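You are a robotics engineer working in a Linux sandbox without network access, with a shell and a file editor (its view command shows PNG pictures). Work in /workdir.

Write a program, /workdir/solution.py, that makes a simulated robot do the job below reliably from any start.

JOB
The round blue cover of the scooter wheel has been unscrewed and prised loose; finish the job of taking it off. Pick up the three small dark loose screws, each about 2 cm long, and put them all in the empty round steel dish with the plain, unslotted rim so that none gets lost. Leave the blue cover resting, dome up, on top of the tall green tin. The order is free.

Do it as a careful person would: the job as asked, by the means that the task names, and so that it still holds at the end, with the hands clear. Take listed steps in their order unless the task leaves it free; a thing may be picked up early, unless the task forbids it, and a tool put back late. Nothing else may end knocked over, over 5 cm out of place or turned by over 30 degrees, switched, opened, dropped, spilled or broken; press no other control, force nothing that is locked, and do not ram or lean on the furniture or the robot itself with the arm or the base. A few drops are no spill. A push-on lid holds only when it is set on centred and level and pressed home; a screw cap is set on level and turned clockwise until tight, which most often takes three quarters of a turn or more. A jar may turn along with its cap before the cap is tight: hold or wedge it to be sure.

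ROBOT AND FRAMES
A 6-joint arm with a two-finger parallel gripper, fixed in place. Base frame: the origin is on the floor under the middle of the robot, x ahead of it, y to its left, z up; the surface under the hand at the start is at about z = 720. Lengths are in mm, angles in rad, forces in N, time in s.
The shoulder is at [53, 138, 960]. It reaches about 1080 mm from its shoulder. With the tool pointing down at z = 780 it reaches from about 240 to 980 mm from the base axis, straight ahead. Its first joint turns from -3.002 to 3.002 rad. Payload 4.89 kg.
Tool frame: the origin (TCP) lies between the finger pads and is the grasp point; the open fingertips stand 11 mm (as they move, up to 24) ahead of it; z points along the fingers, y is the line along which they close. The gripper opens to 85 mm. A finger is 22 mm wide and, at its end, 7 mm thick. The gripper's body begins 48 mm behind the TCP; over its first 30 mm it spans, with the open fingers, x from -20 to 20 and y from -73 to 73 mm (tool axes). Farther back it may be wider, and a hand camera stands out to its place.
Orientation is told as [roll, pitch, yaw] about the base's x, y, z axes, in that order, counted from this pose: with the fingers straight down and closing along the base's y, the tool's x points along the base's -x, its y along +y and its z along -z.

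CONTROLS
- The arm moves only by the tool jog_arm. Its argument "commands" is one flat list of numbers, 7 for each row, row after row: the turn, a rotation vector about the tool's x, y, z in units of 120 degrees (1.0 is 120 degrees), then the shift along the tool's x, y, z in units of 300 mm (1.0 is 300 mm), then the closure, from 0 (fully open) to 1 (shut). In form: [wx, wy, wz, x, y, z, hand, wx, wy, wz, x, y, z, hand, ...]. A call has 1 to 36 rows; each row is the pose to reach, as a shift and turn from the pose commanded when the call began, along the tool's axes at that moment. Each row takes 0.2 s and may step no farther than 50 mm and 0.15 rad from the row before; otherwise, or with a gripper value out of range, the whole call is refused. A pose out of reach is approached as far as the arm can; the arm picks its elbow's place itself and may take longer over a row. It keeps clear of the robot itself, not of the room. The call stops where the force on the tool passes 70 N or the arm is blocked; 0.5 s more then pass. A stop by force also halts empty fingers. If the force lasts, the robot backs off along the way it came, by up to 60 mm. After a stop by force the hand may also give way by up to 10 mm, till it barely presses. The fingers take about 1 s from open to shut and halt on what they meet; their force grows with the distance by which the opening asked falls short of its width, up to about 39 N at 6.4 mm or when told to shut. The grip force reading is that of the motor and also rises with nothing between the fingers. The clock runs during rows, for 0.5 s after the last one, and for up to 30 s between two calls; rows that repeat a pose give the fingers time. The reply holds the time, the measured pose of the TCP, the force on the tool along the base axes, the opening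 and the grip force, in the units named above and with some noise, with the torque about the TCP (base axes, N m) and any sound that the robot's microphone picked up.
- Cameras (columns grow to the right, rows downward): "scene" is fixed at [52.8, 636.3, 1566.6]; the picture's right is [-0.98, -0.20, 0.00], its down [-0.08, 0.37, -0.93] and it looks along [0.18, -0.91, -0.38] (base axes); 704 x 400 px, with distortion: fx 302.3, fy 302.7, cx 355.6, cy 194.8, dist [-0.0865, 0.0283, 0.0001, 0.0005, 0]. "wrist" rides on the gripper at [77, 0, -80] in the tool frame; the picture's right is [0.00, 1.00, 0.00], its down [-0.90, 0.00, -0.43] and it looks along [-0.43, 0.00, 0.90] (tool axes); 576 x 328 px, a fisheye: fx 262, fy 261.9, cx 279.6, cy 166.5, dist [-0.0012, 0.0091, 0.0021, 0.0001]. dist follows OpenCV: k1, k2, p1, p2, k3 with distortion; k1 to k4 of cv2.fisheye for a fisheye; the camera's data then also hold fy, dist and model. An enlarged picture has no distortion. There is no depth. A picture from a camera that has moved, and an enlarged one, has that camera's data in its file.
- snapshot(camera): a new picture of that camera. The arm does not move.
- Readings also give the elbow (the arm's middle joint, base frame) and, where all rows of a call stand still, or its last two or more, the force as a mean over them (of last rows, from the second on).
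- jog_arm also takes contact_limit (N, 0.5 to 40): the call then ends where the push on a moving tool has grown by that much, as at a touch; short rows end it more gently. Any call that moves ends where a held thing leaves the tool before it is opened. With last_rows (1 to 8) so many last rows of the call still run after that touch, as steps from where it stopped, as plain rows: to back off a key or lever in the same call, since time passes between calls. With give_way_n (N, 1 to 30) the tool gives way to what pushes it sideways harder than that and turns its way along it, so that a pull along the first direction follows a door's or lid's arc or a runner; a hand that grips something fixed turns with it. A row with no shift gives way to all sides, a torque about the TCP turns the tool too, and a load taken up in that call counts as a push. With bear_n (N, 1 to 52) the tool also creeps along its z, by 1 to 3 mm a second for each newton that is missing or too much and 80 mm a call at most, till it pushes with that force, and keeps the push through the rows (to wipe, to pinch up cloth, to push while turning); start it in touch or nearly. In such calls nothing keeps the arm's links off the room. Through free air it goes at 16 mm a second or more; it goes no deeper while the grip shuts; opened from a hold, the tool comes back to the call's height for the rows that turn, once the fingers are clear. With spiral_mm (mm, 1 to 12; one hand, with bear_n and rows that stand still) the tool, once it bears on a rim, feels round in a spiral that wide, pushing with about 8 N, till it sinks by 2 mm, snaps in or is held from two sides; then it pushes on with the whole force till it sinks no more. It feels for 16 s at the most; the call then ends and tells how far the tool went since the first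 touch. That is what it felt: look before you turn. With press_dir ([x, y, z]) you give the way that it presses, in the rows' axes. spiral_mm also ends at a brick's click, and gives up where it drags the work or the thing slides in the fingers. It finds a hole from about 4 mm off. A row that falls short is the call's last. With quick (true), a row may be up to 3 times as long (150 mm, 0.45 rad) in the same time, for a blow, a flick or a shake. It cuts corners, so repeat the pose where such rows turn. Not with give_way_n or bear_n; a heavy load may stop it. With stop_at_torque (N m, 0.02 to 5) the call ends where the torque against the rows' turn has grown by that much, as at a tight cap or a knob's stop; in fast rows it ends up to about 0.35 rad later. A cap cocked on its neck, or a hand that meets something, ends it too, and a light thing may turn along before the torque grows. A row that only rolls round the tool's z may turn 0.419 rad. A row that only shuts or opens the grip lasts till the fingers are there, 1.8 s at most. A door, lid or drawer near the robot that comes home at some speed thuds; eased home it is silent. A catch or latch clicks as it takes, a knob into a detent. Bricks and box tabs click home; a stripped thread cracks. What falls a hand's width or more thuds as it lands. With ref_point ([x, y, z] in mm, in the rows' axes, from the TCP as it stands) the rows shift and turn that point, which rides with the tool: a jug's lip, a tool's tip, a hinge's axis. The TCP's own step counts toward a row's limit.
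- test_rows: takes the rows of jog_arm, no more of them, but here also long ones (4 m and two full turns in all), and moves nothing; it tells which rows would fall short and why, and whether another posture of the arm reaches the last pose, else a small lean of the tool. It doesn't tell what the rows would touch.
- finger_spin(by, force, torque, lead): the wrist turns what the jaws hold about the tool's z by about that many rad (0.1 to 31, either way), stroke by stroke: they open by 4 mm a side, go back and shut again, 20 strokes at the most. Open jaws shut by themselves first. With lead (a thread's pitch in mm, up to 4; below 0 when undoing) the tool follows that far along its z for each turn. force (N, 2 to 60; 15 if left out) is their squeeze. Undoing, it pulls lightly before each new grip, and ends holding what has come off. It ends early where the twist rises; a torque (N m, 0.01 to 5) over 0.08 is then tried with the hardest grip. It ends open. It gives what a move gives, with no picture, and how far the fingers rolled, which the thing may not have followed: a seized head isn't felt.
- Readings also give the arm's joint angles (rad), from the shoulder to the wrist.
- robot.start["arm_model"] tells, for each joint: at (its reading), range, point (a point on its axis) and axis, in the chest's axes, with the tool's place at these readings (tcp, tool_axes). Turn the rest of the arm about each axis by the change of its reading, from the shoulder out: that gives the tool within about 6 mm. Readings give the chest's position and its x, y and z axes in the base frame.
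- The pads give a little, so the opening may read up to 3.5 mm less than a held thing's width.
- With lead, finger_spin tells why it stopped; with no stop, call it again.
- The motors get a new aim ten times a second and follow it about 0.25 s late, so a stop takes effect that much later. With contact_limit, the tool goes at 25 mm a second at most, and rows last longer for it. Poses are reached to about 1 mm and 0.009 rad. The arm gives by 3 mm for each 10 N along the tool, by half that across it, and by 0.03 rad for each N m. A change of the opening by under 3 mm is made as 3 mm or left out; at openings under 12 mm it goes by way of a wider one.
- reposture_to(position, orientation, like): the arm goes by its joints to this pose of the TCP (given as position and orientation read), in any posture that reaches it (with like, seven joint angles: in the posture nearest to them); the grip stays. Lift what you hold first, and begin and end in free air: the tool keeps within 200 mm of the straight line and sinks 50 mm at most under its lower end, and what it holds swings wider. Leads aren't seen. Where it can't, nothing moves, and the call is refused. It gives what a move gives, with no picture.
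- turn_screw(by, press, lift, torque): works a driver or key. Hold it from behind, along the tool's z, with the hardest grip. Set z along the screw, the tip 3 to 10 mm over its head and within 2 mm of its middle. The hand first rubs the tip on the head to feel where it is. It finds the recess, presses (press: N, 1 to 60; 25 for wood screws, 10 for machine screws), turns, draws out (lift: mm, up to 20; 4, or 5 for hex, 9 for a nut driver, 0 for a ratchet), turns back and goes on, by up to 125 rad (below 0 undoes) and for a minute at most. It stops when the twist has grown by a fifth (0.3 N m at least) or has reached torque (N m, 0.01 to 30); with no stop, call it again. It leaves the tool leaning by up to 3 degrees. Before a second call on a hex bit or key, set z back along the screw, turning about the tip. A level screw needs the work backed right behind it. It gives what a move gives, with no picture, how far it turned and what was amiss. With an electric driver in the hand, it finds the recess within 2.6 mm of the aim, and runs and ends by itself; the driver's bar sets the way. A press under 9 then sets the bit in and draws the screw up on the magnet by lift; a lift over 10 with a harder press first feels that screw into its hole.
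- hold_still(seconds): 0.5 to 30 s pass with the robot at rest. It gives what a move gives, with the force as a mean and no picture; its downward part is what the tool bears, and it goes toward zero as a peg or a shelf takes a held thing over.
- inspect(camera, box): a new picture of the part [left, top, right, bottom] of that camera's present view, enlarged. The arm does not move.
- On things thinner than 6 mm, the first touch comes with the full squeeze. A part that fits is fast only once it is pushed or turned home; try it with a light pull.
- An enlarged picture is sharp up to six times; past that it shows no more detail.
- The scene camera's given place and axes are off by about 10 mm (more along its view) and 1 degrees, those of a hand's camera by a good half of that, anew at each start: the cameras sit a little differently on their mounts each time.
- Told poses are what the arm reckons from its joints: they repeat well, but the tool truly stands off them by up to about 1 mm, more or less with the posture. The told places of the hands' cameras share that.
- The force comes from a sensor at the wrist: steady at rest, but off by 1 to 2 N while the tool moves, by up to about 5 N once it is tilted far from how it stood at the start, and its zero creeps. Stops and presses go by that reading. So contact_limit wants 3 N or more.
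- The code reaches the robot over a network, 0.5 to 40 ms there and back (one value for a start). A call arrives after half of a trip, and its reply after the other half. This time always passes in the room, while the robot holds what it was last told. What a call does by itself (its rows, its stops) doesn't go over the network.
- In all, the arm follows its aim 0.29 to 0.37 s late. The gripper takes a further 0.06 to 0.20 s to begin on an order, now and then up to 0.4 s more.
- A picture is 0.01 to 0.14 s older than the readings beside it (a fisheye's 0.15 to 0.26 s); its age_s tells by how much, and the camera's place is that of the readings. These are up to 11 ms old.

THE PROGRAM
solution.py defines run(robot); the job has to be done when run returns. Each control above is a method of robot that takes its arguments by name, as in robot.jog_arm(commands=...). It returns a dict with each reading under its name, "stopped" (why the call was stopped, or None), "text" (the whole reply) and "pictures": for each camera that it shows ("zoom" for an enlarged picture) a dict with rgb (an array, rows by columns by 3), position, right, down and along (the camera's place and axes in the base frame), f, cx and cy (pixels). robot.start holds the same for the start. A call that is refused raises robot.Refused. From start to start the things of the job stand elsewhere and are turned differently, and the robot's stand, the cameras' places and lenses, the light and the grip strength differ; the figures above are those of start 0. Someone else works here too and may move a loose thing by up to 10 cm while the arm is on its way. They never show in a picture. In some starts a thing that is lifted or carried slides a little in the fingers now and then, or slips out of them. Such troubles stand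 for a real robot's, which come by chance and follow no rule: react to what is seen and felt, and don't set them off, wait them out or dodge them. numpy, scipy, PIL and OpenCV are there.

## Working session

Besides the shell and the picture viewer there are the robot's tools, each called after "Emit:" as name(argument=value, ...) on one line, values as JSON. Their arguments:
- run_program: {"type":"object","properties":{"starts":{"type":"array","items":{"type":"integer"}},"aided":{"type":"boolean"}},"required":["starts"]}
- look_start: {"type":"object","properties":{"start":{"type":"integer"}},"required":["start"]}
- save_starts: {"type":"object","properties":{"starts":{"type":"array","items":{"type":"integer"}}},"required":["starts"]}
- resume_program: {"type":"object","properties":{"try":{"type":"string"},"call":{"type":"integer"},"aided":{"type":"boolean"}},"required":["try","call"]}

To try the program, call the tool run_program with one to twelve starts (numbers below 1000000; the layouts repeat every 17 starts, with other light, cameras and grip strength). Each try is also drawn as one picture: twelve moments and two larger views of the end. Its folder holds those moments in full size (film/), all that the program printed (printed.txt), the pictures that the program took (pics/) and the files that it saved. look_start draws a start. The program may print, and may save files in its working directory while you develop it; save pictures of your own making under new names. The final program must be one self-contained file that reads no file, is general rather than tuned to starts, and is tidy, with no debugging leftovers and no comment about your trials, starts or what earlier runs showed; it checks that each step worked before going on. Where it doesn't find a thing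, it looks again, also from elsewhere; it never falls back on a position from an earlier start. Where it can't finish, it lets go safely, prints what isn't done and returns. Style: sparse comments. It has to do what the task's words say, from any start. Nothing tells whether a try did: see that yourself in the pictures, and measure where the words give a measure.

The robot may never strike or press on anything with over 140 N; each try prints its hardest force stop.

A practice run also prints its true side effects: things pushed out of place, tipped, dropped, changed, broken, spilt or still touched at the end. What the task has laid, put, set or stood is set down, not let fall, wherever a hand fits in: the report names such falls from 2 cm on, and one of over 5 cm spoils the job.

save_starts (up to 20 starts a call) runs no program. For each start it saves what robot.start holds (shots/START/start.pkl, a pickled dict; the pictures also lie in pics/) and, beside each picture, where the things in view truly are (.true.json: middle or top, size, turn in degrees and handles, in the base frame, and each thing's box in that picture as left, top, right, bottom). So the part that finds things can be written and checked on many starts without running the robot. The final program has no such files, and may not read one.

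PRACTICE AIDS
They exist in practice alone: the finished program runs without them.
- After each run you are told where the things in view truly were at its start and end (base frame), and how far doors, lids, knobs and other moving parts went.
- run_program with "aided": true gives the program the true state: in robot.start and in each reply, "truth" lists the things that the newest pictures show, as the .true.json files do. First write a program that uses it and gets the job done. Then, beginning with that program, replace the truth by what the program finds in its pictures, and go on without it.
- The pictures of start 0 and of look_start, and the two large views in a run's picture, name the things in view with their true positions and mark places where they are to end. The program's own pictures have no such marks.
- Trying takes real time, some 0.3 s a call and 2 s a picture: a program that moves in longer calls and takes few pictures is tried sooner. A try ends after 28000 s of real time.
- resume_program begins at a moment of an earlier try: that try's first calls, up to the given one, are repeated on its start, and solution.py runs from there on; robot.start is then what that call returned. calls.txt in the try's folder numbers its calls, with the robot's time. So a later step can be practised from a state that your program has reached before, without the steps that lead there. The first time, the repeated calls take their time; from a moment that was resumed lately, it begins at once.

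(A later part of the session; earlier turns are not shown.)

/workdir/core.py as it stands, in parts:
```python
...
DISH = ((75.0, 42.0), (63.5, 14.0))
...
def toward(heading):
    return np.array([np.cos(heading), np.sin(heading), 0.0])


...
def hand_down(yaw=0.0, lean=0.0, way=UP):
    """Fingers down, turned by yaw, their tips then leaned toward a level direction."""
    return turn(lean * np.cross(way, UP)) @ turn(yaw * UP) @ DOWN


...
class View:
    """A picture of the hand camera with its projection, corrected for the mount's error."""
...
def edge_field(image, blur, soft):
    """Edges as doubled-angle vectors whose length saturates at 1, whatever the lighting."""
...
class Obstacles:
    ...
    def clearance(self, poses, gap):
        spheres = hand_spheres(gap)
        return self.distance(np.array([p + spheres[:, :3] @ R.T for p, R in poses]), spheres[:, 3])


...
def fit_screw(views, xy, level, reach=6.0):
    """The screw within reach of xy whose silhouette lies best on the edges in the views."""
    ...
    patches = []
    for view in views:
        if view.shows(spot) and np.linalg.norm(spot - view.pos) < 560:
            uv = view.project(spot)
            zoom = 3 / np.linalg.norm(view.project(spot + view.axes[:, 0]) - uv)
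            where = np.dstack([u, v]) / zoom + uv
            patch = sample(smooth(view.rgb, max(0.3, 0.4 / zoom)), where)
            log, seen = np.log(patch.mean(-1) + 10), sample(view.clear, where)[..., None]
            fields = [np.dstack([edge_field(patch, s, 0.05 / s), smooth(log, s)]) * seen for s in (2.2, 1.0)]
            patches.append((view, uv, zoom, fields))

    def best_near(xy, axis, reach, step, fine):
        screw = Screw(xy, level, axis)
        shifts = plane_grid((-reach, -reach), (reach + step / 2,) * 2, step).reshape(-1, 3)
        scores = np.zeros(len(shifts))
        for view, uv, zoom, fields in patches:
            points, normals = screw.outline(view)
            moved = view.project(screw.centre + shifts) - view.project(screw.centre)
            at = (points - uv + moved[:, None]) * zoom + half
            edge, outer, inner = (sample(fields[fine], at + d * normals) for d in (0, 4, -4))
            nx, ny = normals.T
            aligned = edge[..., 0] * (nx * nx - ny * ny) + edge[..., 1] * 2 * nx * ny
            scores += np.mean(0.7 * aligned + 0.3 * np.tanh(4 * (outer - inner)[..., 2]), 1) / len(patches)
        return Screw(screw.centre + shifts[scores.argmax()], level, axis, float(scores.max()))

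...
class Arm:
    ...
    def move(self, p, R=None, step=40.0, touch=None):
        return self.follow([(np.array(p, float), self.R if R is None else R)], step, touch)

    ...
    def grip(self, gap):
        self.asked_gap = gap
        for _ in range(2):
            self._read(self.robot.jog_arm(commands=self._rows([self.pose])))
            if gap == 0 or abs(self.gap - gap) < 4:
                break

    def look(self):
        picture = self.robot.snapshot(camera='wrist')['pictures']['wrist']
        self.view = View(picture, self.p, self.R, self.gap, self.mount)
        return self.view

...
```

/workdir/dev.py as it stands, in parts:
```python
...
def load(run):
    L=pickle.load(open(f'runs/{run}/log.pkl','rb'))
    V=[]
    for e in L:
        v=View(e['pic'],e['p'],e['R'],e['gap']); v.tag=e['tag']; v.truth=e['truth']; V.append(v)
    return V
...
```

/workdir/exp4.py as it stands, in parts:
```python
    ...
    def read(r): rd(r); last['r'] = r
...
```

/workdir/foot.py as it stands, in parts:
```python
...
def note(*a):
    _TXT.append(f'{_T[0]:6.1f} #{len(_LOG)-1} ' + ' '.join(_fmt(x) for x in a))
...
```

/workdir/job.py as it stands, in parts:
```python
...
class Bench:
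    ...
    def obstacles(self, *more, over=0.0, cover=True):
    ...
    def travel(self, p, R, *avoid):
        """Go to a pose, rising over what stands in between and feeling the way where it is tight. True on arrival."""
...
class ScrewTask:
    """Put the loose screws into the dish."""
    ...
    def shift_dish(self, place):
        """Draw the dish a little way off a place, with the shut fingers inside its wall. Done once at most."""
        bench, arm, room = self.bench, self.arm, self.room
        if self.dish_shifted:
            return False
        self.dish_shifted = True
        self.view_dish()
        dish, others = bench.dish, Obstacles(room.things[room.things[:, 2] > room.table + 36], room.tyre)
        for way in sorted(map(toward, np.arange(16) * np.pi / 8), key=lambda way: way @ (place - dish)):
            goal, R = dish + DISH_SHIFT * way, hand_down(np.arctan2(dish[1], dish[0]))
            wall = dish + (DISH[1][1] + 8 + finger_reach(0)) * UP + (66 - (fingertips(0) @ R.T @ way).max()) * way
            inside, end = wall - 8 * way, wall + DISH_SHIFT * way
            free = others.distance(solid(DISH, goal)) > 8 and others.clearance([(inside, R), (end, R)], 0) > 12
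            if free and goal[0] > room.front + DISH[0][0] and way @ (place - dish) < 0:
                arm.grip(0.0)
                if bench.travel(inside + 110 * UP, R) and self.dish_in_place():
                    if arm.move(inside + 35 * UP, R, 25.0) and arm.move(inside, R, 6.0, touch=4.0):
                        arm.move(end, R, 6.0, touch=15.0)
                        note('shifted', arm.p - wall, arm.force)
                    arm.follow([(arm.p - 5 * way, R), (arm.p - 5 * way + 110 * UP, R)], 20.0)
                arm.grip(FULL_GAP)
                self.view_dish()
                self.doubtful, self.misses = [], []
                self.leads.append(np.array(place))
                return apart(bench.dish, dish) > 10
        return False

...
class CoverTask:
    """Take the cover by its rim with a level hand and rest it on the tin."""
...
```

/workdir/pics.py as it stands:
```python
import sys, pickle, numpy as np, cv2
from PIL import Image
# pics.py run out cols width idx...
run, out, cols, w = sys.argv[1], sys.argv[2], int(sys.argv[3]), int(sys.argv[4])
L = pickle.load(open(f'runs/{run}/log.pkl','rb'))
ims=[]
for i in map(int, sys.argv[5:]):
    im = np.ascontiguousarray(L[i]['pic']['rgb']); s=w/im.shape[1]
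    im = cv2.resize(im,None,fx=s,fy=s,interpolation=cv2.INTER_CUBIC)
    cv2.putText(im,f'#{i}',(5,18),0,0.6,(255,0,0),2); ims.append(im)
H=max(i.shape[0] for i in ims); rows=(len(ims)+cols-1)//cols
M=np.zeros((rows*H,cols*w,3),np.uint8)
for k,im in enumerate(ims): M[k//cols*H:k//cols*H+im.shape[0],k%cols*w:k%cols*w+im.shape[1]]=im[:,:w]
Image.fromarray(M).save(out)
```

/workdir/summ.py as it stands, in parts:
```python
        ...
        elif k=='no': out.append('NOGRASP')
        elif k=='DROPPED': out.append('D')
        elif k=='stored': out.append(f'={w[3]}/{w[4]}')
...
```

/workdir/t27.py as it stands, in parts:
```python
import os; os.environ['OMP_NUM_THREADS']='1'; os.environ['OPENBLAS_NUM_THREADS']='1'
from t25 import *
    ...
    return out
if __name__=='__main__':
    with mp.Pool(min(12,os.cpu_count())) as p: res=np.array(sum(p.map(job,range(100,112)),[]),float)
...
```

```bash
cd /workdir && python3 - <<'EOF'
j = open('job.py').read()
a="                self.leads.append(np.array(place))\n"
assert j.count(a)==1
j=j.replace(a,"                self.leads.append(dish - DISH[1][0] * way)\n")
open('job.py','w').write(j)
EOF
cat > foot_near.py <<'EOF'
_deliver = ScrewTask.deliver
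_left = [1]
def _dropper(self, held):
    arm = self.arm
    if _left[0] > 0 and arm.p[2] > 840 and self.carried == 2:
        _left[0] -= 1
        rng = np.random.default_rng(int(abs(arm.p[1] * 1000 + arm.mount[0] * 1e4)))
        ob = self.bench.obstacles()
        for _ in range(50):
            q = self.bench.dish + rng.uniform(81, 88) * toward(rng.normal(0.15, 0.5))
            if q[0] < self.room.edge - 8: break
        R = hand_down(np.arctan2(q[1], q[0]))
        for z in (800, 820, 850, 880, 900):
            q[2] = z
            if ob.clearance([(q, R)], 30) > 8: break
        self.bench.travel(np.r_[q[:2], 910], R); arm.move(q, R, 15.0)
        arm.grip(30.0)
        arm.move(np.r_[q[:2], 910], R)
        arm.look()
        note('DROPPED', q)
        return False
    return _deliver(self, held)
ScrewTask.deliver = _dropper
CoverTask.run = lambda self: None
EOF
cat core.py job.py foot.py foot_near.py > solution.py && python3 -c "import solution"
sed -i "s/        elif k=='DROPPED': out.append('D')/        elif k=='DROPPED': out.append('D')\n        elif k=='shifted': out.append('SHIFT')/" summ.py
```

```text
(no output)
```

Emit:
run_program(starts=[204,205,206,207,208,209,210,211,212,213,214,215], aided=true)

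```text
start 204: the program ran to its end; ended at 270 s after 147 calls; force stops 0; side effects: none; picture: runs/035_start204/film.png
truly, at the start (base frame, mm): cover screw middle [908.0, -9.0, 860.0], turned 139.0 degrees; steel parts dish middle [649.0, -28.0, 741.0], turned -17.0 degrees; cover screw middle [897.0, 60.0, 860.0], turned -153.0 degrees; cover screw middle [838.0, 124.0, 860.0], turned -54.0 degrees; wheel cover middle [500.0, -290.0, 824.0], turned -90.0 degrees; grease tin middle [510.0, -752.0, 809.0], turned -175.0 degrees; spark plug middle [791.0, 301.0, 926.0], turned -90.0 degrees
truly, at the end (base frame, mm): cover screw middle [679.0, -28.0, 744.0], turned 137.0 degrees; steel parts dish middle [649.0, -28.0, 741.0], turned -17.0 degrees; cover screw middle [620.0, -45.0, 739.0], turned 91.0 degrees; cover screw middle [638.0, 0.0, 744.0], turned -51.0 degrees; wheel cover middle [500.0, -290.0, 824.0], turned -90.0 degrees; grease tin middle [510.0, -752.0, 809.0], turned -175.0 degrees; screwdriver middle [874.0, -185.0, 865.0], turned 6.0 degrees; scooter wheel middle [620.0, -350.0, 767.0], turned -90.0 degrees; spark plug middle [791.0, 301.0, 926.0], turned -90.0 degrees; wire brush middle [1019.0, -41.0, 858.0], turned -118.0 degrees
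truly, parts that move: wheel axle turns from 0 (shut) to 360 (open) degrees: 0 at the start, 0 to 0 on the way, 0 at the end
Not done: the cover is not resting on the green tin.

start 205: the program ran to its end; ended at 315 s after 162 calls; force stops 0; side effects: none; picture: runs/035_start205/film.png
truly, at the start (base frame, mm): steel parts dish middle [569.0, 51.0, 741.0], turned 177.0 degrees; wheel cover middle [500.0, -290.0, 824.0], turned -90.0 degrees; grease tin middle [511.0, -729.0, 809.0], turned 96.0 degrees
truly, at the end (base frame, mm): cover screw middle [540.0, 33.0, 739.0], turned -101.0 degrees; steel parts dish middle [569.0, 51.0, 741.0], turned 177.0 degrees; cover screw middle [599.0, 50.0, 744.0], turned 109.0 degrees; cover screw middle [559.0, 79.0, 744.0], turned -167.0 degrees; wheel cover middle [500.0, -290.0, 824.0], turned -90.0 degrees; grease tin middle [511.0, -729.0, 809.0], turned 96.0 degrees; spark plug middle [791.0, 301.0, 926.0], turned -90.0 degrees
truly, parts that move: wheel axle turns from 0 (shut) to 360 (open) degrees: 0 at the start, 0 to 0 on the way, 0 at the end
Not done: the cover is not resting on the green tin.

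start 206: the program ran to its end; ended at 556 s after 265 calls; force stops 0; side effects: none; picture: runs/035_start206/film.png
truly, at the start (base frame, mm): cover screw middle [849.0, 143.0, 860.0], turned 157.0 degrees; steel parts dish middle [578.0, -19.0, 741.0], turned 87.0 degrees; cover screw middle [915.0, 138.0, 860.0], turned 74.0 degrees; cover screw middle [906.0, -40.0, 860.0], turned -39.0 degrees; wheel cover middle [500.0, -290.0, 824.0], turned -90.0 degrees; grease tin middle [549.0, -753.0, 809.0], turned -1.0 degrees; screwdriver middle [874.0, -185.0, 865.0], turned 6.0 degrees; spark plug middle [791.0, 301.0, 926.0], turned -90.0 degrees; scooter wheel middle [620.0, -350.0, 767.0], turned -90.0 degrees
truly, at the end (base frame, mm): cover screw middle [515.0, -35.0, 739.0], turned -94.0 degrees; steel parts dish middle [538.0, -18.0, 741.0], turned 88.0 degrees; cover screw middle [529.0, 11.0, 744.0], turned 65.0 degrees; cover screw middle [569.0, -17.0, 744.0], turned -38.0 degrees; wheel cover middle [500.0, -290.0, 824.0], turned -90.0 degrees; grease tin middle [549.0, -753.0, 809.0], turned -1.0 degrees; scooter wheel middle [620.0, -350.0, 767.0], turned -90.0 degrees; spark plug middle [791.0, 301.0, 926.0], turned -90.0 degrees
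truly, parts that move: wheel axle turns from 0 (shut) to 360 (open) degrees: 0 at the start, 0 to 0 on the way, 0 at the end
Not done: the cover is not resting on the green tin.

start 207: the program ran to its end; ended at 567 s after 285 calls; force stops 0; side effects: none; picture: runs/035_start207/film.png
truly, at the start (base frame, mm): cover screw middle [910.0, -73.0, 860.0], turned -88.0 degrees; steel parts dish middle [741.0, -1.0, 741.0], turned 24.0 degrees; cover screw middle [881.0, -69.0, 860.0], turned -123.0 degrees; cover screw middle [879.0, 66.0, 860.0], turned -97.0 degrees; wheel cover middle [500.0, -340.0, 824.0], turned -90.0 degrees; grease tin middle [505.0, -755.0, 809.0], turned -92.0 degrees; spark plug middle [791.0, 251.0, 926.0], turned -90.0 degrees; screwdriver middle [874.0, -235.0, 865.0], turned 6.0 degrees
truly, at the end (base frame, mm): cover screw middle [680.0, -24.0, 739.0], turned -12.0 degrees; steel parts dish middle [704.0, -5.0, 741.0], turned 22.0 degrees; cover screw middle [697.0, 23.0, 744.0], turned -120.0 degrees; cover screw middle [736.0, -4.0, 744.0], turned -104.0 degrees; wheel cover middle [500.0, -340.0, 824.0], turned -90.0 degrees; grease tin middle [505.0, -755.0, 809.0], turned -92.0 degrees; spark plug middle [791.0, 251.0, 926.0], turned -90.0 degrees; screwdriver middle [874.0, -235.0, 865.0], turned 6.0 degrees; wire brush middle [1019.0, -91.0, 858.0], turned -118.0 degrees; scooter wheel middle [620.0, -400.0, 767.0], turned -90.0 degrees
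truly, parts that move: wheel axle turns from 0 (shut) to 360 (open) degrees: 0 at the start, 0 to 0 on the way, 0 at the end
Not done: the cover is not resting on the green tin.

start 208: the program ran to its end; ended at 1207 s after 558 calls; force stops 0; side effects: none; picture: runs/035_start208/film.png
truly, at the start (base frame, mm): steel parts dish middle [739.0, 76.0, 741.0], turned -174.0 degrees; wheel cover middle [500.0, -290.0, 824.0], turned -90.0 degrees; grease tin middle [507.0, -672.0, 809.0], turned 179.0 degrees; spark plug middle [791.0, 301.0, 926.0], turned -90.0 degrees
truly, at the end (base frame, mm): steel parts dish middle [701.0, 77.0, 741.0], turned -173.0 degrees; wheel cover middle [500.0, -290.0, 824.0], turned -90.0 degrees; grease tin middle [507.0, -672.0, 809.0], turned 179.0 degrees; brake drum middle [862.0, -641.0, 738.0], turned -90.0 degrees; scooter wheel middle [620.0, -350.0, 767.0], turned -90.0 degrees; hammer middle [935.0, -427.0, 861.0], turned -93.0 degrees; crankcase half middle [851.0, -835.0, 759.0], turned -90.0 degrees; clutch cover middle [606.0, -917.0, 740.0], turned -90.0 degrees; gear shaft middle [1025.0, -674.0, 742.0], turned -90.0 degrees; screwdriver middle [874.0, -185.0, 865.0], turned 6.0 degrees
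truly, parts that move: wheel axle turns from 0 (shut) to 360 (open) degrees: 0 at the start, 0 to 0 on the way, 0 at the end
Gave up a step: no other loose screw was found.
Not done: only 2 of 3 screws are in the dish.
Not done: the cover is not resting on the green tin.

start 209: the program ran to its end; ended at 1014 s after 501 calls; force stops 0; side effects: none; picture: runs/035_start209/film.png
truly, at the start (base frame, mm): cover screw middle [943.0, 92.0, 860.0], turned -151.0 degrees; steel parts dish middle [783.0, 1.0, 741.0], turned -69.0 degrees; cover screw middle [982.0, 158.0, 860.0], turned -71.0 degrees; cover screw middle [896.0, 76.0, 860.0], turned -46.0 degrees; wheel cover middle [550.0, -290.0, 824.0], turned -90.0 degrees; grease tin middle [568.0, -685.0, 809.0], turned -2.0 degrees
truly, at the end (base frame, mm): steel parts dish middle [755.0, 12.0, 741.0], turned -71.0 degrees; wheel cover middle [550.0, -290.0, 824.0], turned -90.0 degrees; grease tin middle [568.0, -685.0, 809.0], turned -2.0 degrees; scooter wheel middle [670.0, -350.0, 767.0], turned -90.0 degrees; brake drum middle [912.0, -641.0, 738.0], turned -90.0 degrees; hammer middle [985.0, -427.0, 861.0], turned -93.0 degrees; clutch cover middle [656.0, -917.0, 740.0], turned -90.0 degrees; crankcase half middle [901.0, -835.0, 759.0], turned -90.0 degrees; screwdriver middle [924.0, -185.0, 865.0], turned 6.0 degrees
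truly, parts that move: wheel axle turns from 0 (shut) to 360 (open) degrees: 0 at the start, 0 to 0 on the way, 0 at the end
Gave up a step: no other loose screw was found.
Not done: only 2 of 3 screws are in the dish.
Not done: the cover is not resting on the green tin.

start 210: the program ran to its end; ended at 234 s after 125 calls; force stops 0; side effects: none; picture: runs/035_start210/film.png
truly, at the start (base frame, mm): cover screw middle [909.0, 101.0, 860.0], turned 148.0 degrees; steel parts dish middle [535.0, 33.0, 741.0], turned 78.0 degrees; cover screw middle [834.0, 120.0, 860.0], turned -133.0 degrees; cover screw middle [855.0, 72.0, 860.0], turned 110.0 degrees; wheel cover middle [500.0, -340.0, 824.0], turned -90.0 degrees; grease tin middle [550.0, -750.0, 809.0], turned -90.0 degrees; scooter wheel middle [620.0, -400.0, 767.0], turned -90.0 degrees
truly, at the end (base frame, mm): cover screw middle [522.0, 4.0, 739.0], turned -60.0 degrees; steel parts dish middle [535.0, 33.0, 741.0], turned 78.0 degrees; cover screw middle [566.0, 32.0, 744.0], turned -128.0 degrees; cover screw middle [525.0, 60.0, 744.0], turned 109.0 degrees; wheel cover middle [500.0, -340.0, 824.0], turned -90.0 degrees; grease tin middle [550.0, -750.0, 809.0], turned -90.0 degrees; spark plug middle [791.0, 251.0, 926.0], turned -90.0 degrees
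Not done: the cover is not resting on the green tin.

start 211: the program ran to its end; ended at 381 s after 208 calls; force stops 0; side effects: none; picture: runs/035_start211/film.png
truly, at the start (base frame, mm): cover screw middle [953.0, -94.0, 860.0], turned -115.0 degrees; steel parts dish middle [694.0, -67.0, 741.0], turned 4.0 degrees; cover screw middle [978.0, 95.0, 860.0], turned 61.0 degrees; cover screw middle [919.0, -74.0, 860.0], turned -176.0 degrees; wheel cover middle [550.0, -340.0, 824.0], turned -90.0 degrees; grease tin middle [578.0, -715.0, 809.0], turned 92.0 degrees; spark plug middle [841.0, 251.0, 926.0], turned -90.0 degrees
truly, at the end (base frame, mm): cover screw middle [723.0, -68.0, 744.0], turned -114.0 degrees; steel parts dish middle [694.0, -67.0, 741.0], turned 4.0 degrees; cover screw middle [668.0, -86.0, 744.0], turned -155.0 degrees; cover screw middle [685.0, -39.0, 744.0], turned -175.0 degrees; wheel cover middle [550.0, -340.0, 824.0], turned -90.0 degrees; grease tin middle [578.0, -715.0, 809.0], turned 92.0 degrees; screwdriver middle [924.0, -235.0, 865.0], turned 6.0 degrees; spark plug middle [841.0, 251.0, 926.0], turned -90.0 degrees; scooter wheel middle [670.0, -400.0, 767.0], turned -90.0 degrees; wire brush middle [1069.0, -91.0, 858.0], turned -118.0 degrees
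truly, parts that move: wheel axle turns from 0 (shut) to 360 (open) degrees: 0 at the start, 0 to 0 on the way, 0 at the end
Not done: the cover is not resting on the green tin.

start 212: the program ran to its end; ended at 870 s after 438 calls; force stops 0; side effects: none; picture: runs/035_start212/film.png
truly, at the start (base frame, mm): cover screw middle [923.0, 130.0, 860.0], turned 16.0 degrees; steel parts dish middle [793.0, 65.0, 741.0], turned 161.0 degrees; cover screw middle [893.0, 161.0, 860.0], turned -134.0 degrees; cover screw middle [916.0, -21.0, 860.0], turned 169.0 degrees; wheel cover middle [550.0, -290.0, 824.0], turned -90.0 degrees; grease tin middle [554.0, -713.0, 809.0], turned -10.0 degrees; scooter wheel middle [670.0, -350.0, 767.0], turned -90.0 degrees
truly, at the end (base frame, mm): cover screw middle [764.0, 60.0, 739.0], turned -1.0 degrees; steel parts dish middle [770.0, 43.0, 741.0], turned 161.0 degrees; cover screw middle [747.0, -4.0, 739.0], turned -80.0 degrees; cover screw middle [721.0, 26.0, 739.0], turned 151.0 degrees; wheel cover middle [550.0, -290.0, 824.0], turned -90.0 degrees; grease tin middle [554.0, -713.0, 809.0], turned -10.0 degrees; spark plug middle [841.0, 301.0, 926.0], turned -90.0 degrees; screwdriver middle [924.0, -185.0, 865.0], turned 6.0 degrees; wire brush middle [1069.0, -41.0, 858.0], turned -118.0 degrees
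truly, parts that move: wheel axle turns from 0 (shut) to 360 (open) degrees: 0 at the start, 0 to 0 on the way, 0 at the end
Not done: the cover is not resting on the green tin.

start 213: the program ran to its end; ended at 924 s after 467 calls; force stops 0; side effects: none; picture: runs/035_start213/film.png
truly, at the start (base frame, mm): steel parts dish middle [710.0, -62.0, 741.0], turned -7.0 degrees; wheel cover middle [450.0, -340.0, 824.0], turned -90.0 degrees; grease tin middle [498.0, -768.0, 809.0], turned 177.0 degrees; scooter wheel middle [570.0, -400.0, 767.0], turned -90.0 degrees; screwdriver middle [824.0, -235.0, 865.0], turned 6.0 degrees; hammer middle [885.0, -477.0, 861.0], turned -93.0 degrees
truly, at the end (base frame, mm): steel parts dish middle [672.0, -63.0, 741.0], turned -7.0 degrees; wheel cover middle [450.0, -340.0, 824.0], turned -90.0 degrees; grease tin middle [467.0, -831.0, 809.0], turned 176.0 degrees; brake drum middle [811.0, -691.0, 738.0], turned -90.0 degrees; crankcase half middle [801.0, -885.0, 759.0], turned -90.0 degrees; clutch cover middle [556.0, -967.0, 740.0], turned -90.0 degrees; scooter wheel middle [570.0, -400.0, 767.0], turned -90.0 degrees; hammer middle [885.0, -477.0, 861.0], turned -93.0 degrees; gear shaft middle [975.0, -724.0, 742.0], turned -90.0 degrees; clutch bell middle [559.0, -1087.0, 740.0], turned -90.0 degrees
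truly, parts that move: wheel axle turns from 0 (shut) to 360 (open) degrees: 0 at the start, 0 to 0 on the way, 0 at the end
Gave up a step: no other loose screw was found.
Not done: only 2 of 3 screws are in the dish.
Not done: the cover is not resting on the green tin.

start 214: the program ran to its end; ended at 284 s after 150 calls; force stops 0; side effects: none; picture: runs/035_start214/film.png
truly, at the start (base frame, mm): steel parts dish middle [621.0, -19.0, 741.0], turned 167.0 degrees; cover screw middle [892.0, 63.0, 860.0], turned -13.0 degrees; cover screw middle [950.0, 112.0, 860.0], turned -120.0 degrees; wheel cover middle [550.0, -340.0, 824.0], turned -90.0 degrees; grease tin middle [578.0, -764.0, 809.0], turned -160.0 degrees; spark plug middle [841.0, 251.0, 926.0], turned -90.0 degrees; old engine middle [886.0, 444.0, 852.0], turned -90.0 degrees
truly, at the end (base frame, mm): cover screw middle [605.0, -47.0, 739.0], turned -91.0 degrees; steel parts dish middle [621.0, -19.0, 741.0], turned 167.0 degrees; cover screw middle [595.0, 0.0, 739.0], turned -102.0 degrees; cover screw middle [650.0, -19.0, 744.0], turned -128.0 degrees; wheel cover middle [550.0, -340.0, 824.0], turned -90.0 degrees; grease tin middle [578.0, -764.0, 809.0], turned -160.0 degrees; spark plug middle [841.0, 251.0, 926.0], turned -90.0 degrees; scooter wheel middle [670.0, -400.0, 767.0], turned -90.0 degrees
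Not done: the cover is not resting on the green tin.

start 215: the program ran to its end; ended at 407 s after 209 calls; force stops 0; side effects: none; picture: runs/035_start215/film.png
truly, at the start (base frame, mm): cover screw middle [894.0, 16.0, 860.0], turned 5.0 degrees; steel parts dish middle [737.0, 51.0, 741.0], turned -180.0 degrees; cover screw middle [854.0, 145.0, 860.0], turned -171.0 degrees; cover screw middle [911.0, 78.0, 860.0], turned 29.0 degrees; wheel cover middle [500.0, -240.0, 824.0], turned -90.0 degrees; grease tin middle [521.0, -637.0, 809.0], turned 37.0 degrees; scooter wheel middle [620.0, -300.0, 767.0], turned -90.0 degrees
truly, at the end (base frame, mm): cover screw middle [690.0, -7.0, 739.0], turned 112.0 degrees; steel parts dish middle [722.0, 16.0, 741.0], turned -179.0 degrees; cover screw middle [711.0, 44.0, 744.0], turned -177.0 degrees; cover screw middle [751.0, 16.0, 744.0], turned 28.0 degrees; wheel cover middle [500.0, -240.0, 824.0], turned -90.0 degrees; grease tin middle [521.0, -637.0, 809.0], turned 37.0 degrees; screwdriver middle [874.0, -135.0, 865.0], turned 6.0 degrees; spark plug middle [791.0, 351.0, 926.0], turned -90.0 degrees; wire brush middle [1019.0, 9.0, 858.0], turned -118.0 degrees; scooter wheel middle [620.0, -300.0, 767.0], turned -90.0 degrees
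truly, parts that move: wheel axle turns from 0 (shut) to 360 (open) degrees: 0 at the start, 0 to 0 on the way, 0 at the end
Not done: the cover is not resting on the green tin.
```

```bash
cd /workdir && cat > t28.py <<'EOF'
import pickle,sys,glob,numpy as np
for d in sorted(glob.glob(f'runs/{sys.argv[1]}_*')):
    if len(sys.argv)>2 and d[-3:] not in sys.argv[2:]: continue
    L=pickle.load(open(d+'/log.pkl','rb')); seen=[]; dish=None; edge=None
    for i,e in enumerate(L):
        for t in e['truth'] or []:
            n=t.get('name',''); m=np.array(t.get('middle',t.get('top',[0,0,0])),float)
            if 'dish' in n: dish=m
            if n=='scooter wheel': edge=m[0]+203
        for t in e['truth'] or []:
            n=t.get('name',''); m=np.array(t.get('middle',t.get('top',[0,0,0])),float)
            if n=='cover screw' and m[2]<733 and (not seen or np.linalg.norm(seen[-1][1]-m)>4 or np.linalg.norm(seen[-1][2]-dish)>4): seen.append((i,m,dish))
    print(d[-3:],'edge',edge,*[f'#{i} {m.astype(int).tolist()} r={np.hypot(*(m-dd)[:2]):.0f}' for i,m,dd in seen])
EOF
python3 t28.py 035; python3 summ.py 035 | sed -E 's/ c0\.[0-3][0-9][LSI]//g; s/ c-0\.[0-9]*[LSI]//g' | cut -c1-420
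```

```text
204 edge 203.0 #1 [0, 0, 0] r=0
205 edge 203.0 #1 [0, 0, 0] r=0
206 edge 203.0 #1 [0, 0, 0] r=0
207 edge 203.0 #1 [0, 0, 0] r=0
208 edge 203.0 #1 [0, 0, 0] r=0
209 edge 203.0 #1 [0, 0, 0] r=0
210 edge 203.0 #1 [0, 0, 0] r=0
211 edge 203.0 #1 [0, 0, 0] r=0
212 edge 203.0 #1 [0, 0, 0] r=0
213 edge 203.0 #1 [0, 0, 0] r=0
214 edge 203.0 #1 [0, 0, 0] r=0
215 edge 203.0 #1 [0, 0, 0] r=0
 204 c0.83S g11.5 =1/1 c0.82S g11.5 =2/2 c0.85S g0.0 c0.75L g11.5 D =2/2 c0.72L g11.5 t =3/3
 205 c0.90S g11.2 =1/1 c0.87S g11.6 =2/2 c0.87S g11.6 D =2/2 c0.70S g12.0 t =3/3
 206 c0.89S g11.5 =1/1 c0.87S g0.0 c0.90S g11.5 =2/2 c0.74L g11.5 D =2/2 SHIFT c0.72L g11.5 =3/3
 207 c0.83S g11.5 t =1/1 c0.82S g11.5 =2/2 c0.88S g11.5 D =2/2 SHIFT c0.40L c0.45L c0.43L c0.71S TOUCH@498.7 c0.69S g11.5 =3/3
 208 c0.85S g11.8 =1/1 c0.86S g11.8 t SLIP@120.5[731.3 104.0 807.3] NOSET =2/2 c0.86S g11.8 t D =2/2 c0.47L c0.56L c0.41L SHIFT c0.59L t HOVER0.37 c0.41L c0.60L t HOVER0.31 TOUCH@664.6 t c0.59L t HOVER0.38 TOUCH@715.5 c0.58L t HOVER0.37 TOUCH@767.9 t c0.58L t HOVER0.15 g9.5 SLIP@828.4[778.6 108.1 775.4] t c0.66L NOGRASP c0.47L c0.52L
 209 c0.87S HOVER0.17 c0.88S g11.6 =1/1 c0.84S g11.6 =2/2 c0.77L g11.6 D =2/2 c0.46L c0.41L c0.42L SHIFT c0.42L c0.42L
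 210 c0.90S g11.6 t =1/1 c0.89S g11.2 =2/2 c0.89S g11.6 D =2/2 c0.69L g11.6 =3/3
 211 c0.84S HOVER0.10 c0.87S g11.6 =1/1 c0.87S g11.6 =2/2 c0.74L g11.6 D =2/2 c0.49L c0.51I HOVER0.48 g5.2 =3/3
 212 c0.90S g11.5 =1/1 c0.86S g11.5 =2/2 c0.89S g11.5 D =2/2 c0.45L c0.45L c0.40L SHIFT c0.49L HOVER0.49 TOUCH@600.4 c0.50L HOVER0.30 g3.5 t c0.51L t HOVER0.45 TOUCH@707.0 t TOUCH@711.5 t c0.52L t HOVER0.44 TOUCH@784.5 t TOUCH@789.0 t c0.52L g4.0 t =3/3
 213 c0.89S g11.6 =1/1 c0.89S g11.6 =2/2 c0.86S g11.6 D =2/2 SHIFT c0.40L c0.41L
 214 c0.89S g11.6 =1/1 c0.91S g11.6 SLIP@107.4[695.4 26.4 884.4] =1/1 c0.84S g11.6 t D =1/1 c0.70L g11.6 =2/2 c0.73S HOVER0.47 g11.6 t =3/3
 215 c0.90S g11.6 =1/1 c0.90S g11.6 =2/2 c0.85S g11.6 D =2/2 c0.52L c0.60L NOGRASP SHIFT c0.73L g11.6 t =3/3
```

```bash
cd /workdir && python3 - <<'EOF'
import pickle
L=pickle.load(open('runs/035_start204/log.pkl','rb')); print(L[20]['truth'][:2])
EOF
sed -i "s/t.get('middle',t.get('top',\[0,0,0\]))/next(v for k,v in t.items() if k.startswith(('middle','centre','center','top','pos')))/g" t28.py; python3 t28.py 035
```

```text
[{'name': 'cover screw', 'centre': [679.0, -28.0, 744.0], 'size': [12.0, 12.0, 20.0], 'yaw': 137.0, 'tilt': 0, 'foot_top_z': [734.0, 754.0]}, {'name': 'steel parts dish', 'centre': [649.0, -28.0, 741.0], 'size': [150.0, 146.0, 42.0], 'yaw': -17.0, 'tilt': 0, 'foot_top_z': [720.0, 762.0]}]
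204 edge 823.0 #31 [776, -4, 725] r=129
205 edge 823.0 #25 [586, -34, 730] r=87
206 edge 823.0 #31 [650, -15, 725] r=72 #89 [650, -15, 725] r=112
207 edge 823.0 #25 [783, 68, 730] r=81 #77 [783, 68, 730] r=108
208 edge 823.0 #24 [799, 119, 725] r=74 #117 [799, 119, 725] r=107 #167 [800, 126, 725] r=110
209 edge 873.0 #31 [933, 67, 725] r=164 #136 [933, 67, 725] r=186
210 edge 823.0 #25 [634, 49, 725] r=100
211 edge 873.0 #31 [797, -25, 730] r=111
212 edge 873.0 #25 [850, 125, 725] r=83 #124 [850, 125, 725] r=115 #146 [857, 121, 725] r=117
213 edge 773.0 #25 [749, 7, 725] r=79 #107 [749, 7, 725] r=104
214 edge 873.0 #19 [718, 157, 725] r=201 #26 [699, 13, 730] r=84 #26 [718, 157, 725] r=201 #27 [699, 13, 730] r=84 #31 [718, 157, 725] r=201 #32 [699, 13, 730] r=84 #32 [718, 157, 725] r=201 #33 [699, 13, 730] r=84 #33 [718, 157, 725] r=201 #34 [699, 13, 730] r=84 #34 [718, 157, 725] r=201 #35 [699, 13, 730] r=84 #35 [718, 157, 725] r=201 #36 [699, 13, 730] r=84 #36 [718, 157, 725] r=201 #37 [699, 13, 730] r=84 #37 [718, 157, 725] r=201 #41 [699, 13, 730] r=84
215 edge 823.0 #25 [780, 118, 725] r=80 #64 [780, 118, 725] r=117
```

```bash
cd /workdir && grep -n -A200 shifted runs/035_start208/notes.txt | grep -E "confirm|grasp|hover|short|closed|tight" | awk -F'[-:]' '{$1=""; print}' >/dev/null; grep -A200 shifted runs/035_start208/notes.txt | grep -E "shifted|confirm|grasp|hover|short|closed|tight" | cut -c1-175 | head -34; echo; grep -A30 shifted runs/035_start213/notes.txt | cut -c1-200 | head -14
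```

```text
 547.0 #116 shifted [-39.6 -0.5 1.3] [2.800 0.900 2.300]
 589.7 #126 confirm [800.5 118.8 724.4] 0.57 [803.2 116.3 724.4] L 0.59
 589.7 #126 grasp [802.5 116.3 746.3] [0.237 0.018 -0.971] [-0.075 0.997 0.000] (36.63, 4.15) 6.96 -2.30
 592.3 #126 tight [789.5 115.3 799.8] 17.42
 599.8 #127 hover 0.37
 611.7 #130 confirm [663.4 -150.0 724.4] 0.46 [668.5 -144.3 724.4] L 0.20
 641.6 #137 confirm [596.0 24.6 724.4] 0.38 [588.7 23.6 724.4] L 0.41
 651.5 #140 confirm [800.4 119.0 724.4] 0.53 [803.1 116.5 724.4] L 0.60
 651.5 #140 grasp [800.2 114.0 746.3] [0.196 0.134 -0.971] [-0.563 0.826 -0.000] (34.53, 4.15) 5.68 -2.58
 654.2 #140 tight [789.4 106.6 799.8] 12.22
 661.7 #141 hover 0.31
 664.6 #141 short [800.2 114.0 746.3] [797.8 112.3 757.5] stopped in row 8: the force on the tool changed by as much as was asked; th [-2.600 -0.300 2.000]
 667.9 #141 tight [755.6 86.6 962.3] 5.36
 702.4 #147 confirm [800.6 118.9 724.4] 0.57 [803.1 116.5 724.4] L 0.59
 702.4 #147 grasp [802.4 116.4 746.3] [0.237 0.018 -0.971] [-0.075 0.997 0.000] (36.63, 4.15) 7.06 -2.30
 705.1 #147 tight [789.4 115.5 799.8] 17.84
 712.5 #148 hover 0.38
 715.5 #148 short [802.4 116.4 746.3] [799.5 116.4 757.1] stopped in row 8: the force on the tool changed by as much as was asked; th [0.600 -0.200 -0.300]
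 755.0 #156 confirm [800.4 119.0 724.4] 0.57 [803.5 116.5 724.4] L 0.58
 755.0 #156 grasp [800.6 114.0 746.3] [0.196 0.134 -0.971] [-0.563 0.826 -0.000] (34.53, 4.15) 5.28 -2.58
 757.8 #156 tight [789.8 106.7 799.8] 11.84
 765.0 #157 hover 0.37
 767.9 #157 short [800.6 114.0 746.3] [798.7 112.6 757.3] stopped in row 8: the force on the tool changed by as much as was asked; th [-2.400 0.200 1.300]
 771.2 #157 tight [755.1 85.6 961.9] 5.51
 812.2 #165 confirm [800.4 119.0 724.4] 0.58 [803.1 116.5 724.4] L 0.58
 812.2 #165 grasp [795.5 113.7 746.6] [0.493 0.173 -0.853] [-0.330 0.944 0.000] (35.84, 3.67) 2.57 -2.94
 814.9 #165 tight [768.4 104.2 793.5] 8.25
 822.1 #166 hover 0.15
 827.1 #166 closed [803.1 116.5 724.4] -1.76 0.58 [0.199 -0.467 1.474] 9.50
 828.4 #166 short [778.2 107.6 776.5] [778.6 108.1 775.4] stopped in row 5: the held thing left the tool; the commanded pose is now t [-0.100 -0.600 -0.600]
 830.4 #166 tight [684.4 75.3 938.5] 11.62
 872.8 #174 confirm [800.6 126.9 724.4] 0.69 [801.2 126.9 724.4] L 0.66
 872.8 #174 no grasp [801.2 126.9 724.4] 5
 943.5 #189 confirm [964.3 -143.8 854.6] 0.50 [961.0 -143.4 854.6] L 0.47

 490.9 #106 shifted [-40.0 -0.4 0.4] [1.800 1.000 2.400]
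 496.9 #107 dish [672.0 -64.0] 0.74
 498.3 #108 screws 733.74 (([645.0 -34.9], 0.80), ([683.5 -62.5], 0.79))
 501.8 #109 screws 733.74 (([645.0 -35.1], 0.84), ([683.5 -62.5], 0.79))
 506.7 #110 screws 733.74 (([644.5 -35.0], 0.87), ([684.0 -62.3], 0.85))
 517.2 #113 screws 849.73 (([941.0 -112.0], 0.58), ([932.2 -124.2], 0.46))
 536.5 #118 confirm [941.0 -112.0 854.3] 0.58 [933.1 -115.3 854.3] L 0.37
 543.2 #120 confirm [932.2 -124.2 854.3] 0.46 [928.7 -121.5 854.3] L 0.29
 552.8 #123 screws 719.74 (([748.1 6.3], 0.61))
 575.4 #128 confirm [748.1 6.3 724.3] 0.61 [746.4 8.1 724.3] L 0.40
 585.5 #131 screws 719.74 (([609.0 -201.5], 0.48), ([778.2 245.1], 0.40), ([588.6 -198.2], 0.38), ([754.7 237.2], 0.37))
 600.6 #134 confirm [609.0 -201.5 724.3] 0.48 [605.0 -197.5 724.3] L 0.28
 609.2 #136 confirm [778.2 245.1 724.3] 0.40 [773.1 239.3 724.3] L 0.20
 621.2 #139 confirm [588.6 -198.2 724.3] 0.38 [593.6 -195.8 724.3] L 0.25
```

```bash
cd /workdir && python3 pics.py 035_start208 v/a1.png 5 270 124 125 126 127 141 && python3 pics.py 035_start213 v/a2.png 5 270 124 125 126 127 128 && python3 pics.py 035_start212 v/a3.png 5 270 131 132 133 134 135 && python3 pics.py 035_start209 v/a4.png 3 450 31 32 33 && python3 - <<'EOF'
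from PIL import Image
ims=[Image.open(f'/workdir/v/a{i}.png') for i in (1,2,3,4)]
M=Image.new('RGB',(1350,sum(i.height for i in ims))); y=0
for i in ims: M.paste(i,(0,y)); y+=i.height
M.save('/workdir/v/a.png')
EOF
```

```text
(no output)
```

View /workdir/v/a.png

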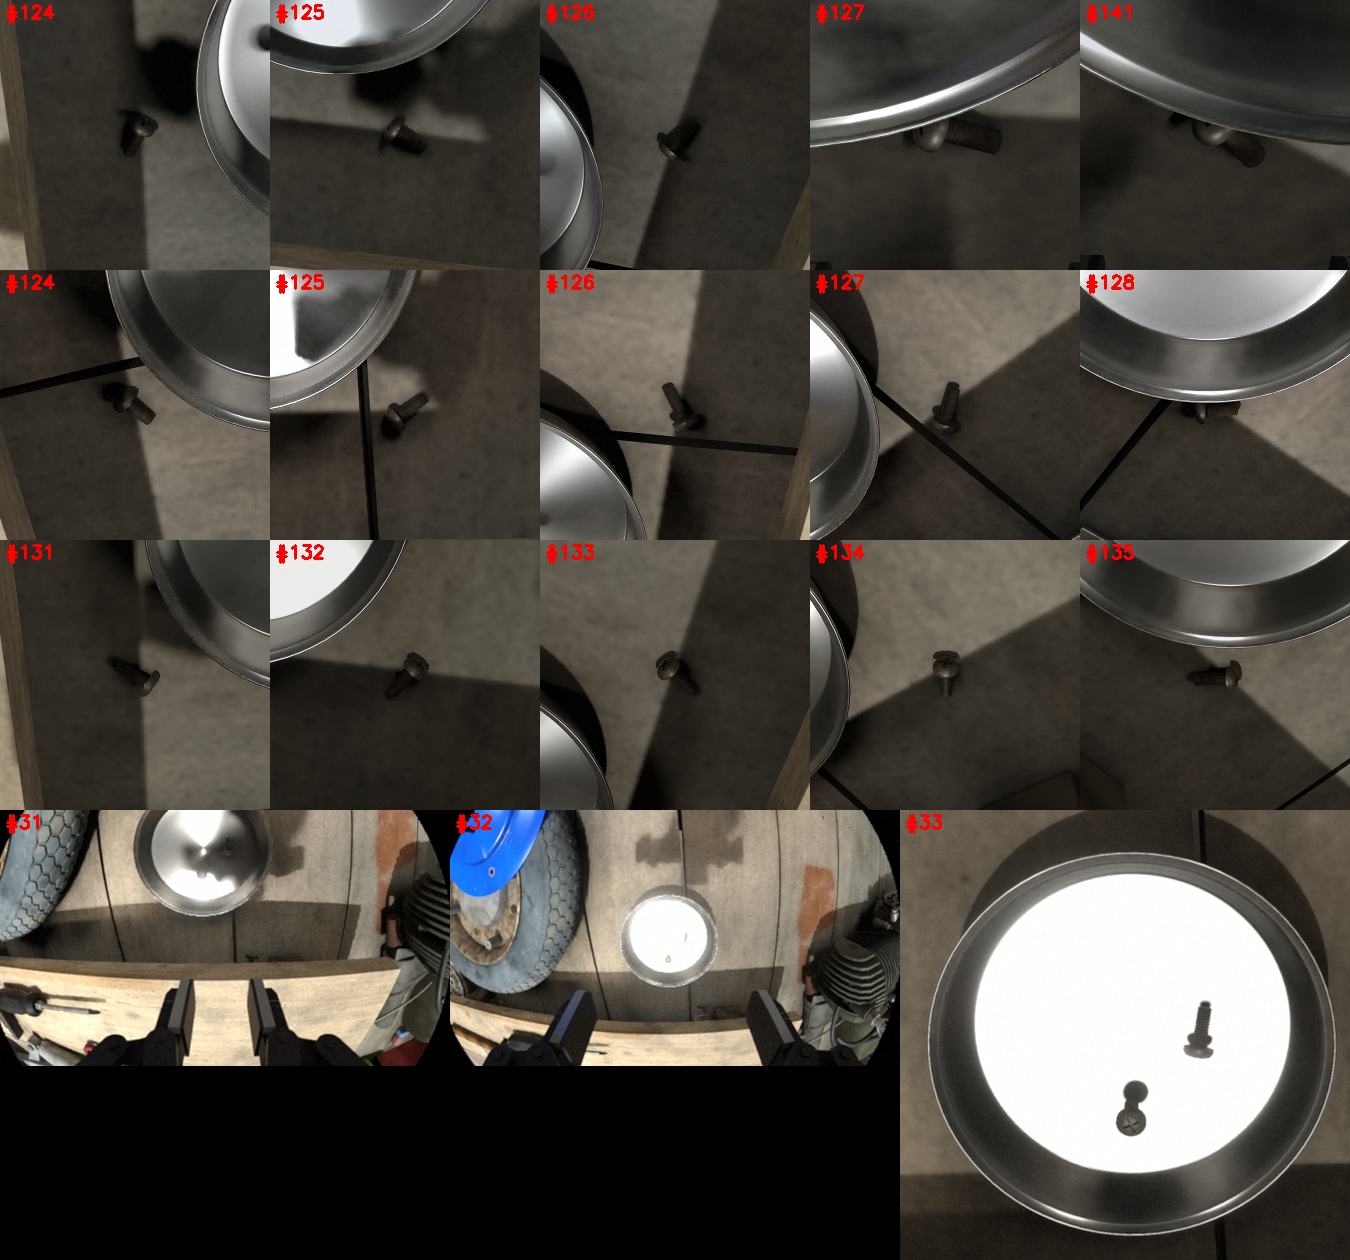

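```bash
cd /workdir && cat > t29.py <<'EOF'
import glob,re,pickle,numpy as np
cases=[]
for d in sorted(glob.glob('runs/02[234]_*')+glob.glob('runs/035_*')):
    L=pickle.load(open(d+'/log.pkl','rb')); prev=-1; table=None; done=[]
    for l in open(d+'/notes.txt').read().split('\n'):
        w=l.split()
        if len(w)<3: continue
        idx=int(w[1][1:]); arr=[np.array(a.split(),float) for a in re.findall(r'\[([-\d\. ]*?)\]',l)]
        if w[2]=='room': table=float(re.search(r'\] ([\d\.]+) ',l).group(1))
        if w[2]=='confirm' and arr[0][2]<800 and idx>prev:
            es=[e for e in L[prev+1:idx+1] if e['pic'].get('model')!='fisheye']
            tr=[t for e in L[max(0,prev-3):idx+1] for t in e['truth'] or [] if t['name']=='cover screw' and t['centre'][2]<733 and np.hypot(*(np.array(t['centre'])-arr[0])[:2])<12]
            if es and all(np.hypot(*(arr[0]-q)[:2])>6 for q in done):
                done.append(arr[0]); cases.append(dict(run=d[5:],idx=idx,start=arr[0],level=table,es=[{k:v for k,v in e.items() if k!='truth'} for e in es],truth=tr[-1] if tr else None,score=float(w[-1])))
        prev=idx
pos=[c for c in cases if c['truth']]; neg=[c for c in cases if not c['truth']]
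print(len(pos),len(neg),np.bincount([len(c['es']) for c in pos]),np.bincount([len(c['es']) for c in neg]))
neg=sorted(neg,key=lambda c:-c['score'])[:30]
pos=[c for c in pos if c['run'][:3]!='022' and (c['score']<0.7 or c['run'][:3]=='035')]
print(len(pos),[c['score'] for c in pos],[c['score'] for c in neg])
pickle.dump((pos,neg),open('cache/benchcases.pkl','wb'))
EOF
python3 t29.py
```

```text
64 145 [ 0  1 30 17  0 16] [ 0  9 12 90  0 34]
37 [0.69, 0.63, 0.6, 0.52, 0.25, 0.64, 0.57, 0.24, 0.65, 0.42, 0.63, 0.65, 0.63, 0.6, 0.22, 0.35, 0.67, 0.69, 0.67, 0.62, 0.29, 0.63, 0.58, 0.72, 0.7, 0.27, 0.71, 0.59, 0.66, 0.69, 0.51, 0.49, 0.51, 0.4, 0.7, 0.73, 0.6] [0.42, 0.42, 0.41, 0.41, 0.41, 0.41, 0.41, 0.41, 0.4, 0.39, 0.38, 0.38, 0.38, 0.38, 0.37, 0.37, 0.37, 0.37, 0.36, 0.36, 0.36, 0.35, 0.35, 0.35, 0.35, 0.35, 0.35, 0.35, 0.34, 0.34]
```

```bash
cd /workdir && cat > t30.py <<'EOF'
import os; os.environ['OMP_NUM_THREADS']='1'; os.environ['OPENBLAS_NUM_THREADS']='1'
import sys,types,pickle,numpy as np,cv2,multiprocessing as mp
SRC=open('core.py').read()
def mod(reps):
    s=SRC
    for a,b in reps: assert s.count(a)==1,a; s=s.replace(a,b)
    m=types.ModuleType('s'); m.note=lambda *a:None; exec(s,m.__dict__); return m
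F="edge_field(patch, s, 0.05 / s)"
VAR={'base':[], 'soft3':[(F,"edge_field(patch, s, 0.03 / s)")],'soft2':[(F,"edge_field(patch, s, 0.018 / s)")],
 'soft2pol':[(F,"edge_field(patch, s, 0.018 / s)"),("0.7 * aligned + 0.3 * np.tanh(4 *","0.85 * aligned + 0.15 * np.tanh(4 *")],
 'soft3pol':[(F,"edge_field(patch, s, 0.03 / s)"),("0.7 * aligned + 0.3 * np.tanh(4 *","0.85 * aligned + 0.15 * np.tanh(4 *")]}
pos,neg=pickle.load(open('cache/benchcases.pkl','rb'))
def ev(name):
    cv2.setNumThreads(1); S=mod(VAR[name]); out=[]
    for c in pos+neg[:20]:
        V=[S.View(e['pic'],e['p'],e['R'],e['gap'],e['mount']) for e in c['es']]
        fit=lambda *v:S.fit_screw(v,c['start'],c['level'],8.0)
        order=sorted(V,key=lambda v:fit(v).score) if len(V)>2 else V
        r=[]
        for vs in (order[-2:],order[-3:]):
            s=fit(*vs); t=c['truth']
            r+=[s.score,np.hypot(*(s.centre-t['centre'])[:2])+10*(s.standing!=(t['centre'][2]>727)) if t else -1]
        out.append(r)
    return np.array(out)
if __name__=='__main__':
    names=sys.argv[1:]
    with mp.Pool(2) as p: R=p.map(ev,names)
    n=len(pos)
    for name,o in zip(names,R):
        for k,lab in ((0,'best2'),(2,'best3')):
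            mx=o[n:,k].max(); good=o[:n,k+1]<2.5
            print(name,lab,'negmax %.2f'%mx,'accurate',good.sum(),'acc&above',(good&(o[:n,k]>mx+0.04)).sum(),'wrong&above',(~good&(o[:n,k]>mx+0.04)).sum(),'pos q',np.percentile(o[:n,k][good],[5,25,50]).round(2),'bad',[(pos[i]['run'][:3]+pos[i]['run'][9:],round(o[i,k],2),round(o[i,k+1])) for i in np.flatnonzero(~good)].__repr__().replace('np.float64','').replace("'",'').replace('((','(')[:330])
EOF
time python3 t30.py base soft3 soft2 soft2pol
```

```text
base best2 negmax 0.42 accurate 28 acc&above 28 wrong&above 2 pos q [0.51 0.62 0.65] bad [(02383, (0.25), 5), (02385, (0.24), 4), (02468, (0.6), 3), (02468, (0.22), 7), (02478, (0.36), 18), (02485, (0.29), 3), (035206, (0.27), 15), (035208, (0.58), 5), (035213, (0.39), 3)]
base best3 negmax 0.38 accurate 30 acc&above 29 wrong&above 1 pos q [0.46 0.56 0.61] bad [(02383, (0.25), 5), (02385, (0.24), 4), (02468, (0.18), 15), (02478, (0.33), 18), (035206, (0.22), 7), (035208, (0.49), 5), (035213, (0.42), 21)]
soft3 best2 negmax 0.44 accurate 28 acc&above 28 wrong&above 3 pos q [0.57 0.65 0.69] bad [(02383, (0.29), 5), (02385, (0.26), 5), (02468, (0.63), 3), (02468, (0.24), 7), (02478, (0.39), 18), (02485, (0.33), 3), (035206, (0.34), 6), (035208, (0.61), 5), (035213, (0.54), 3)]
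soft3 best3 negmax 0.41 accurate 30 acc&above 29 wrong&above 2 pos q [0.5  0.6  0.66] bad [(02383, (0.29), 5), (02385, (0.26), 5), (02468, (0.19), 7), (02478, (0.36), 18), (035206, (0.24), 6), (035208, (0.52), 5), (035213, (0.46), 21)]
soft2 best2 negmax 0.47 accurate 27 acc&above 27 wrong&above 4 pos q [0.6  0.67 0.72] bad [(02383, (0.32), 5), (02385, (0.3), 5), (02468, (0.65), 3), (02468, (0.25), 7), (02478, (0.42), 18), (02485, (0.36), 3), (035206, (0.36), 6), (035208, (0.63), 5), (035213, (0.56), 3), (035215, (0.65), 3)]
soft2 best3 negmax 0.41 accurate 29 acc&above 28 wrong&above 3 pos q [0.53 0.63 0.68] bad [(02383, (0.32), 5), (02385, (0.3), 5), (02468, (0.5), 3), (02468, (0.2), 6), (02478, (0.38), 18), (035206, (0.26), 6), (035208, (0.54), 5), (035213, (0.48), 21)]
soft2pol best2 negmax 0.42 accurate 28 acc&above 28 wrong&above 3 pos q [0.57 0.69 0.72] bad [(02383, (0.29), 5), (02385, (0.26), 5), (02468, (0.63), 3), (02468, (0.25), 6), (02478, (0.39), 17), (02485, (0.34), 3), (035206, (0.35), 6), (035208, (0.58), 5), (035213, (0.56), 3)]
soft2pol best3 negmax 0.39 accurate 30 acc&above 30 wrong&above 1 pos q [0.52 0.61 0.67] bad [(02383, (0.29), 5), (02385, (0.26), 5), (02468, (0.21), 17), (02478, (0.33), 17), (02485, (0.23), 3), (035206, (0.27), 14), (035213, (0.47), 21)]
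real	1m13.447s
user	2m15.489s
sys	0m4.747s
```

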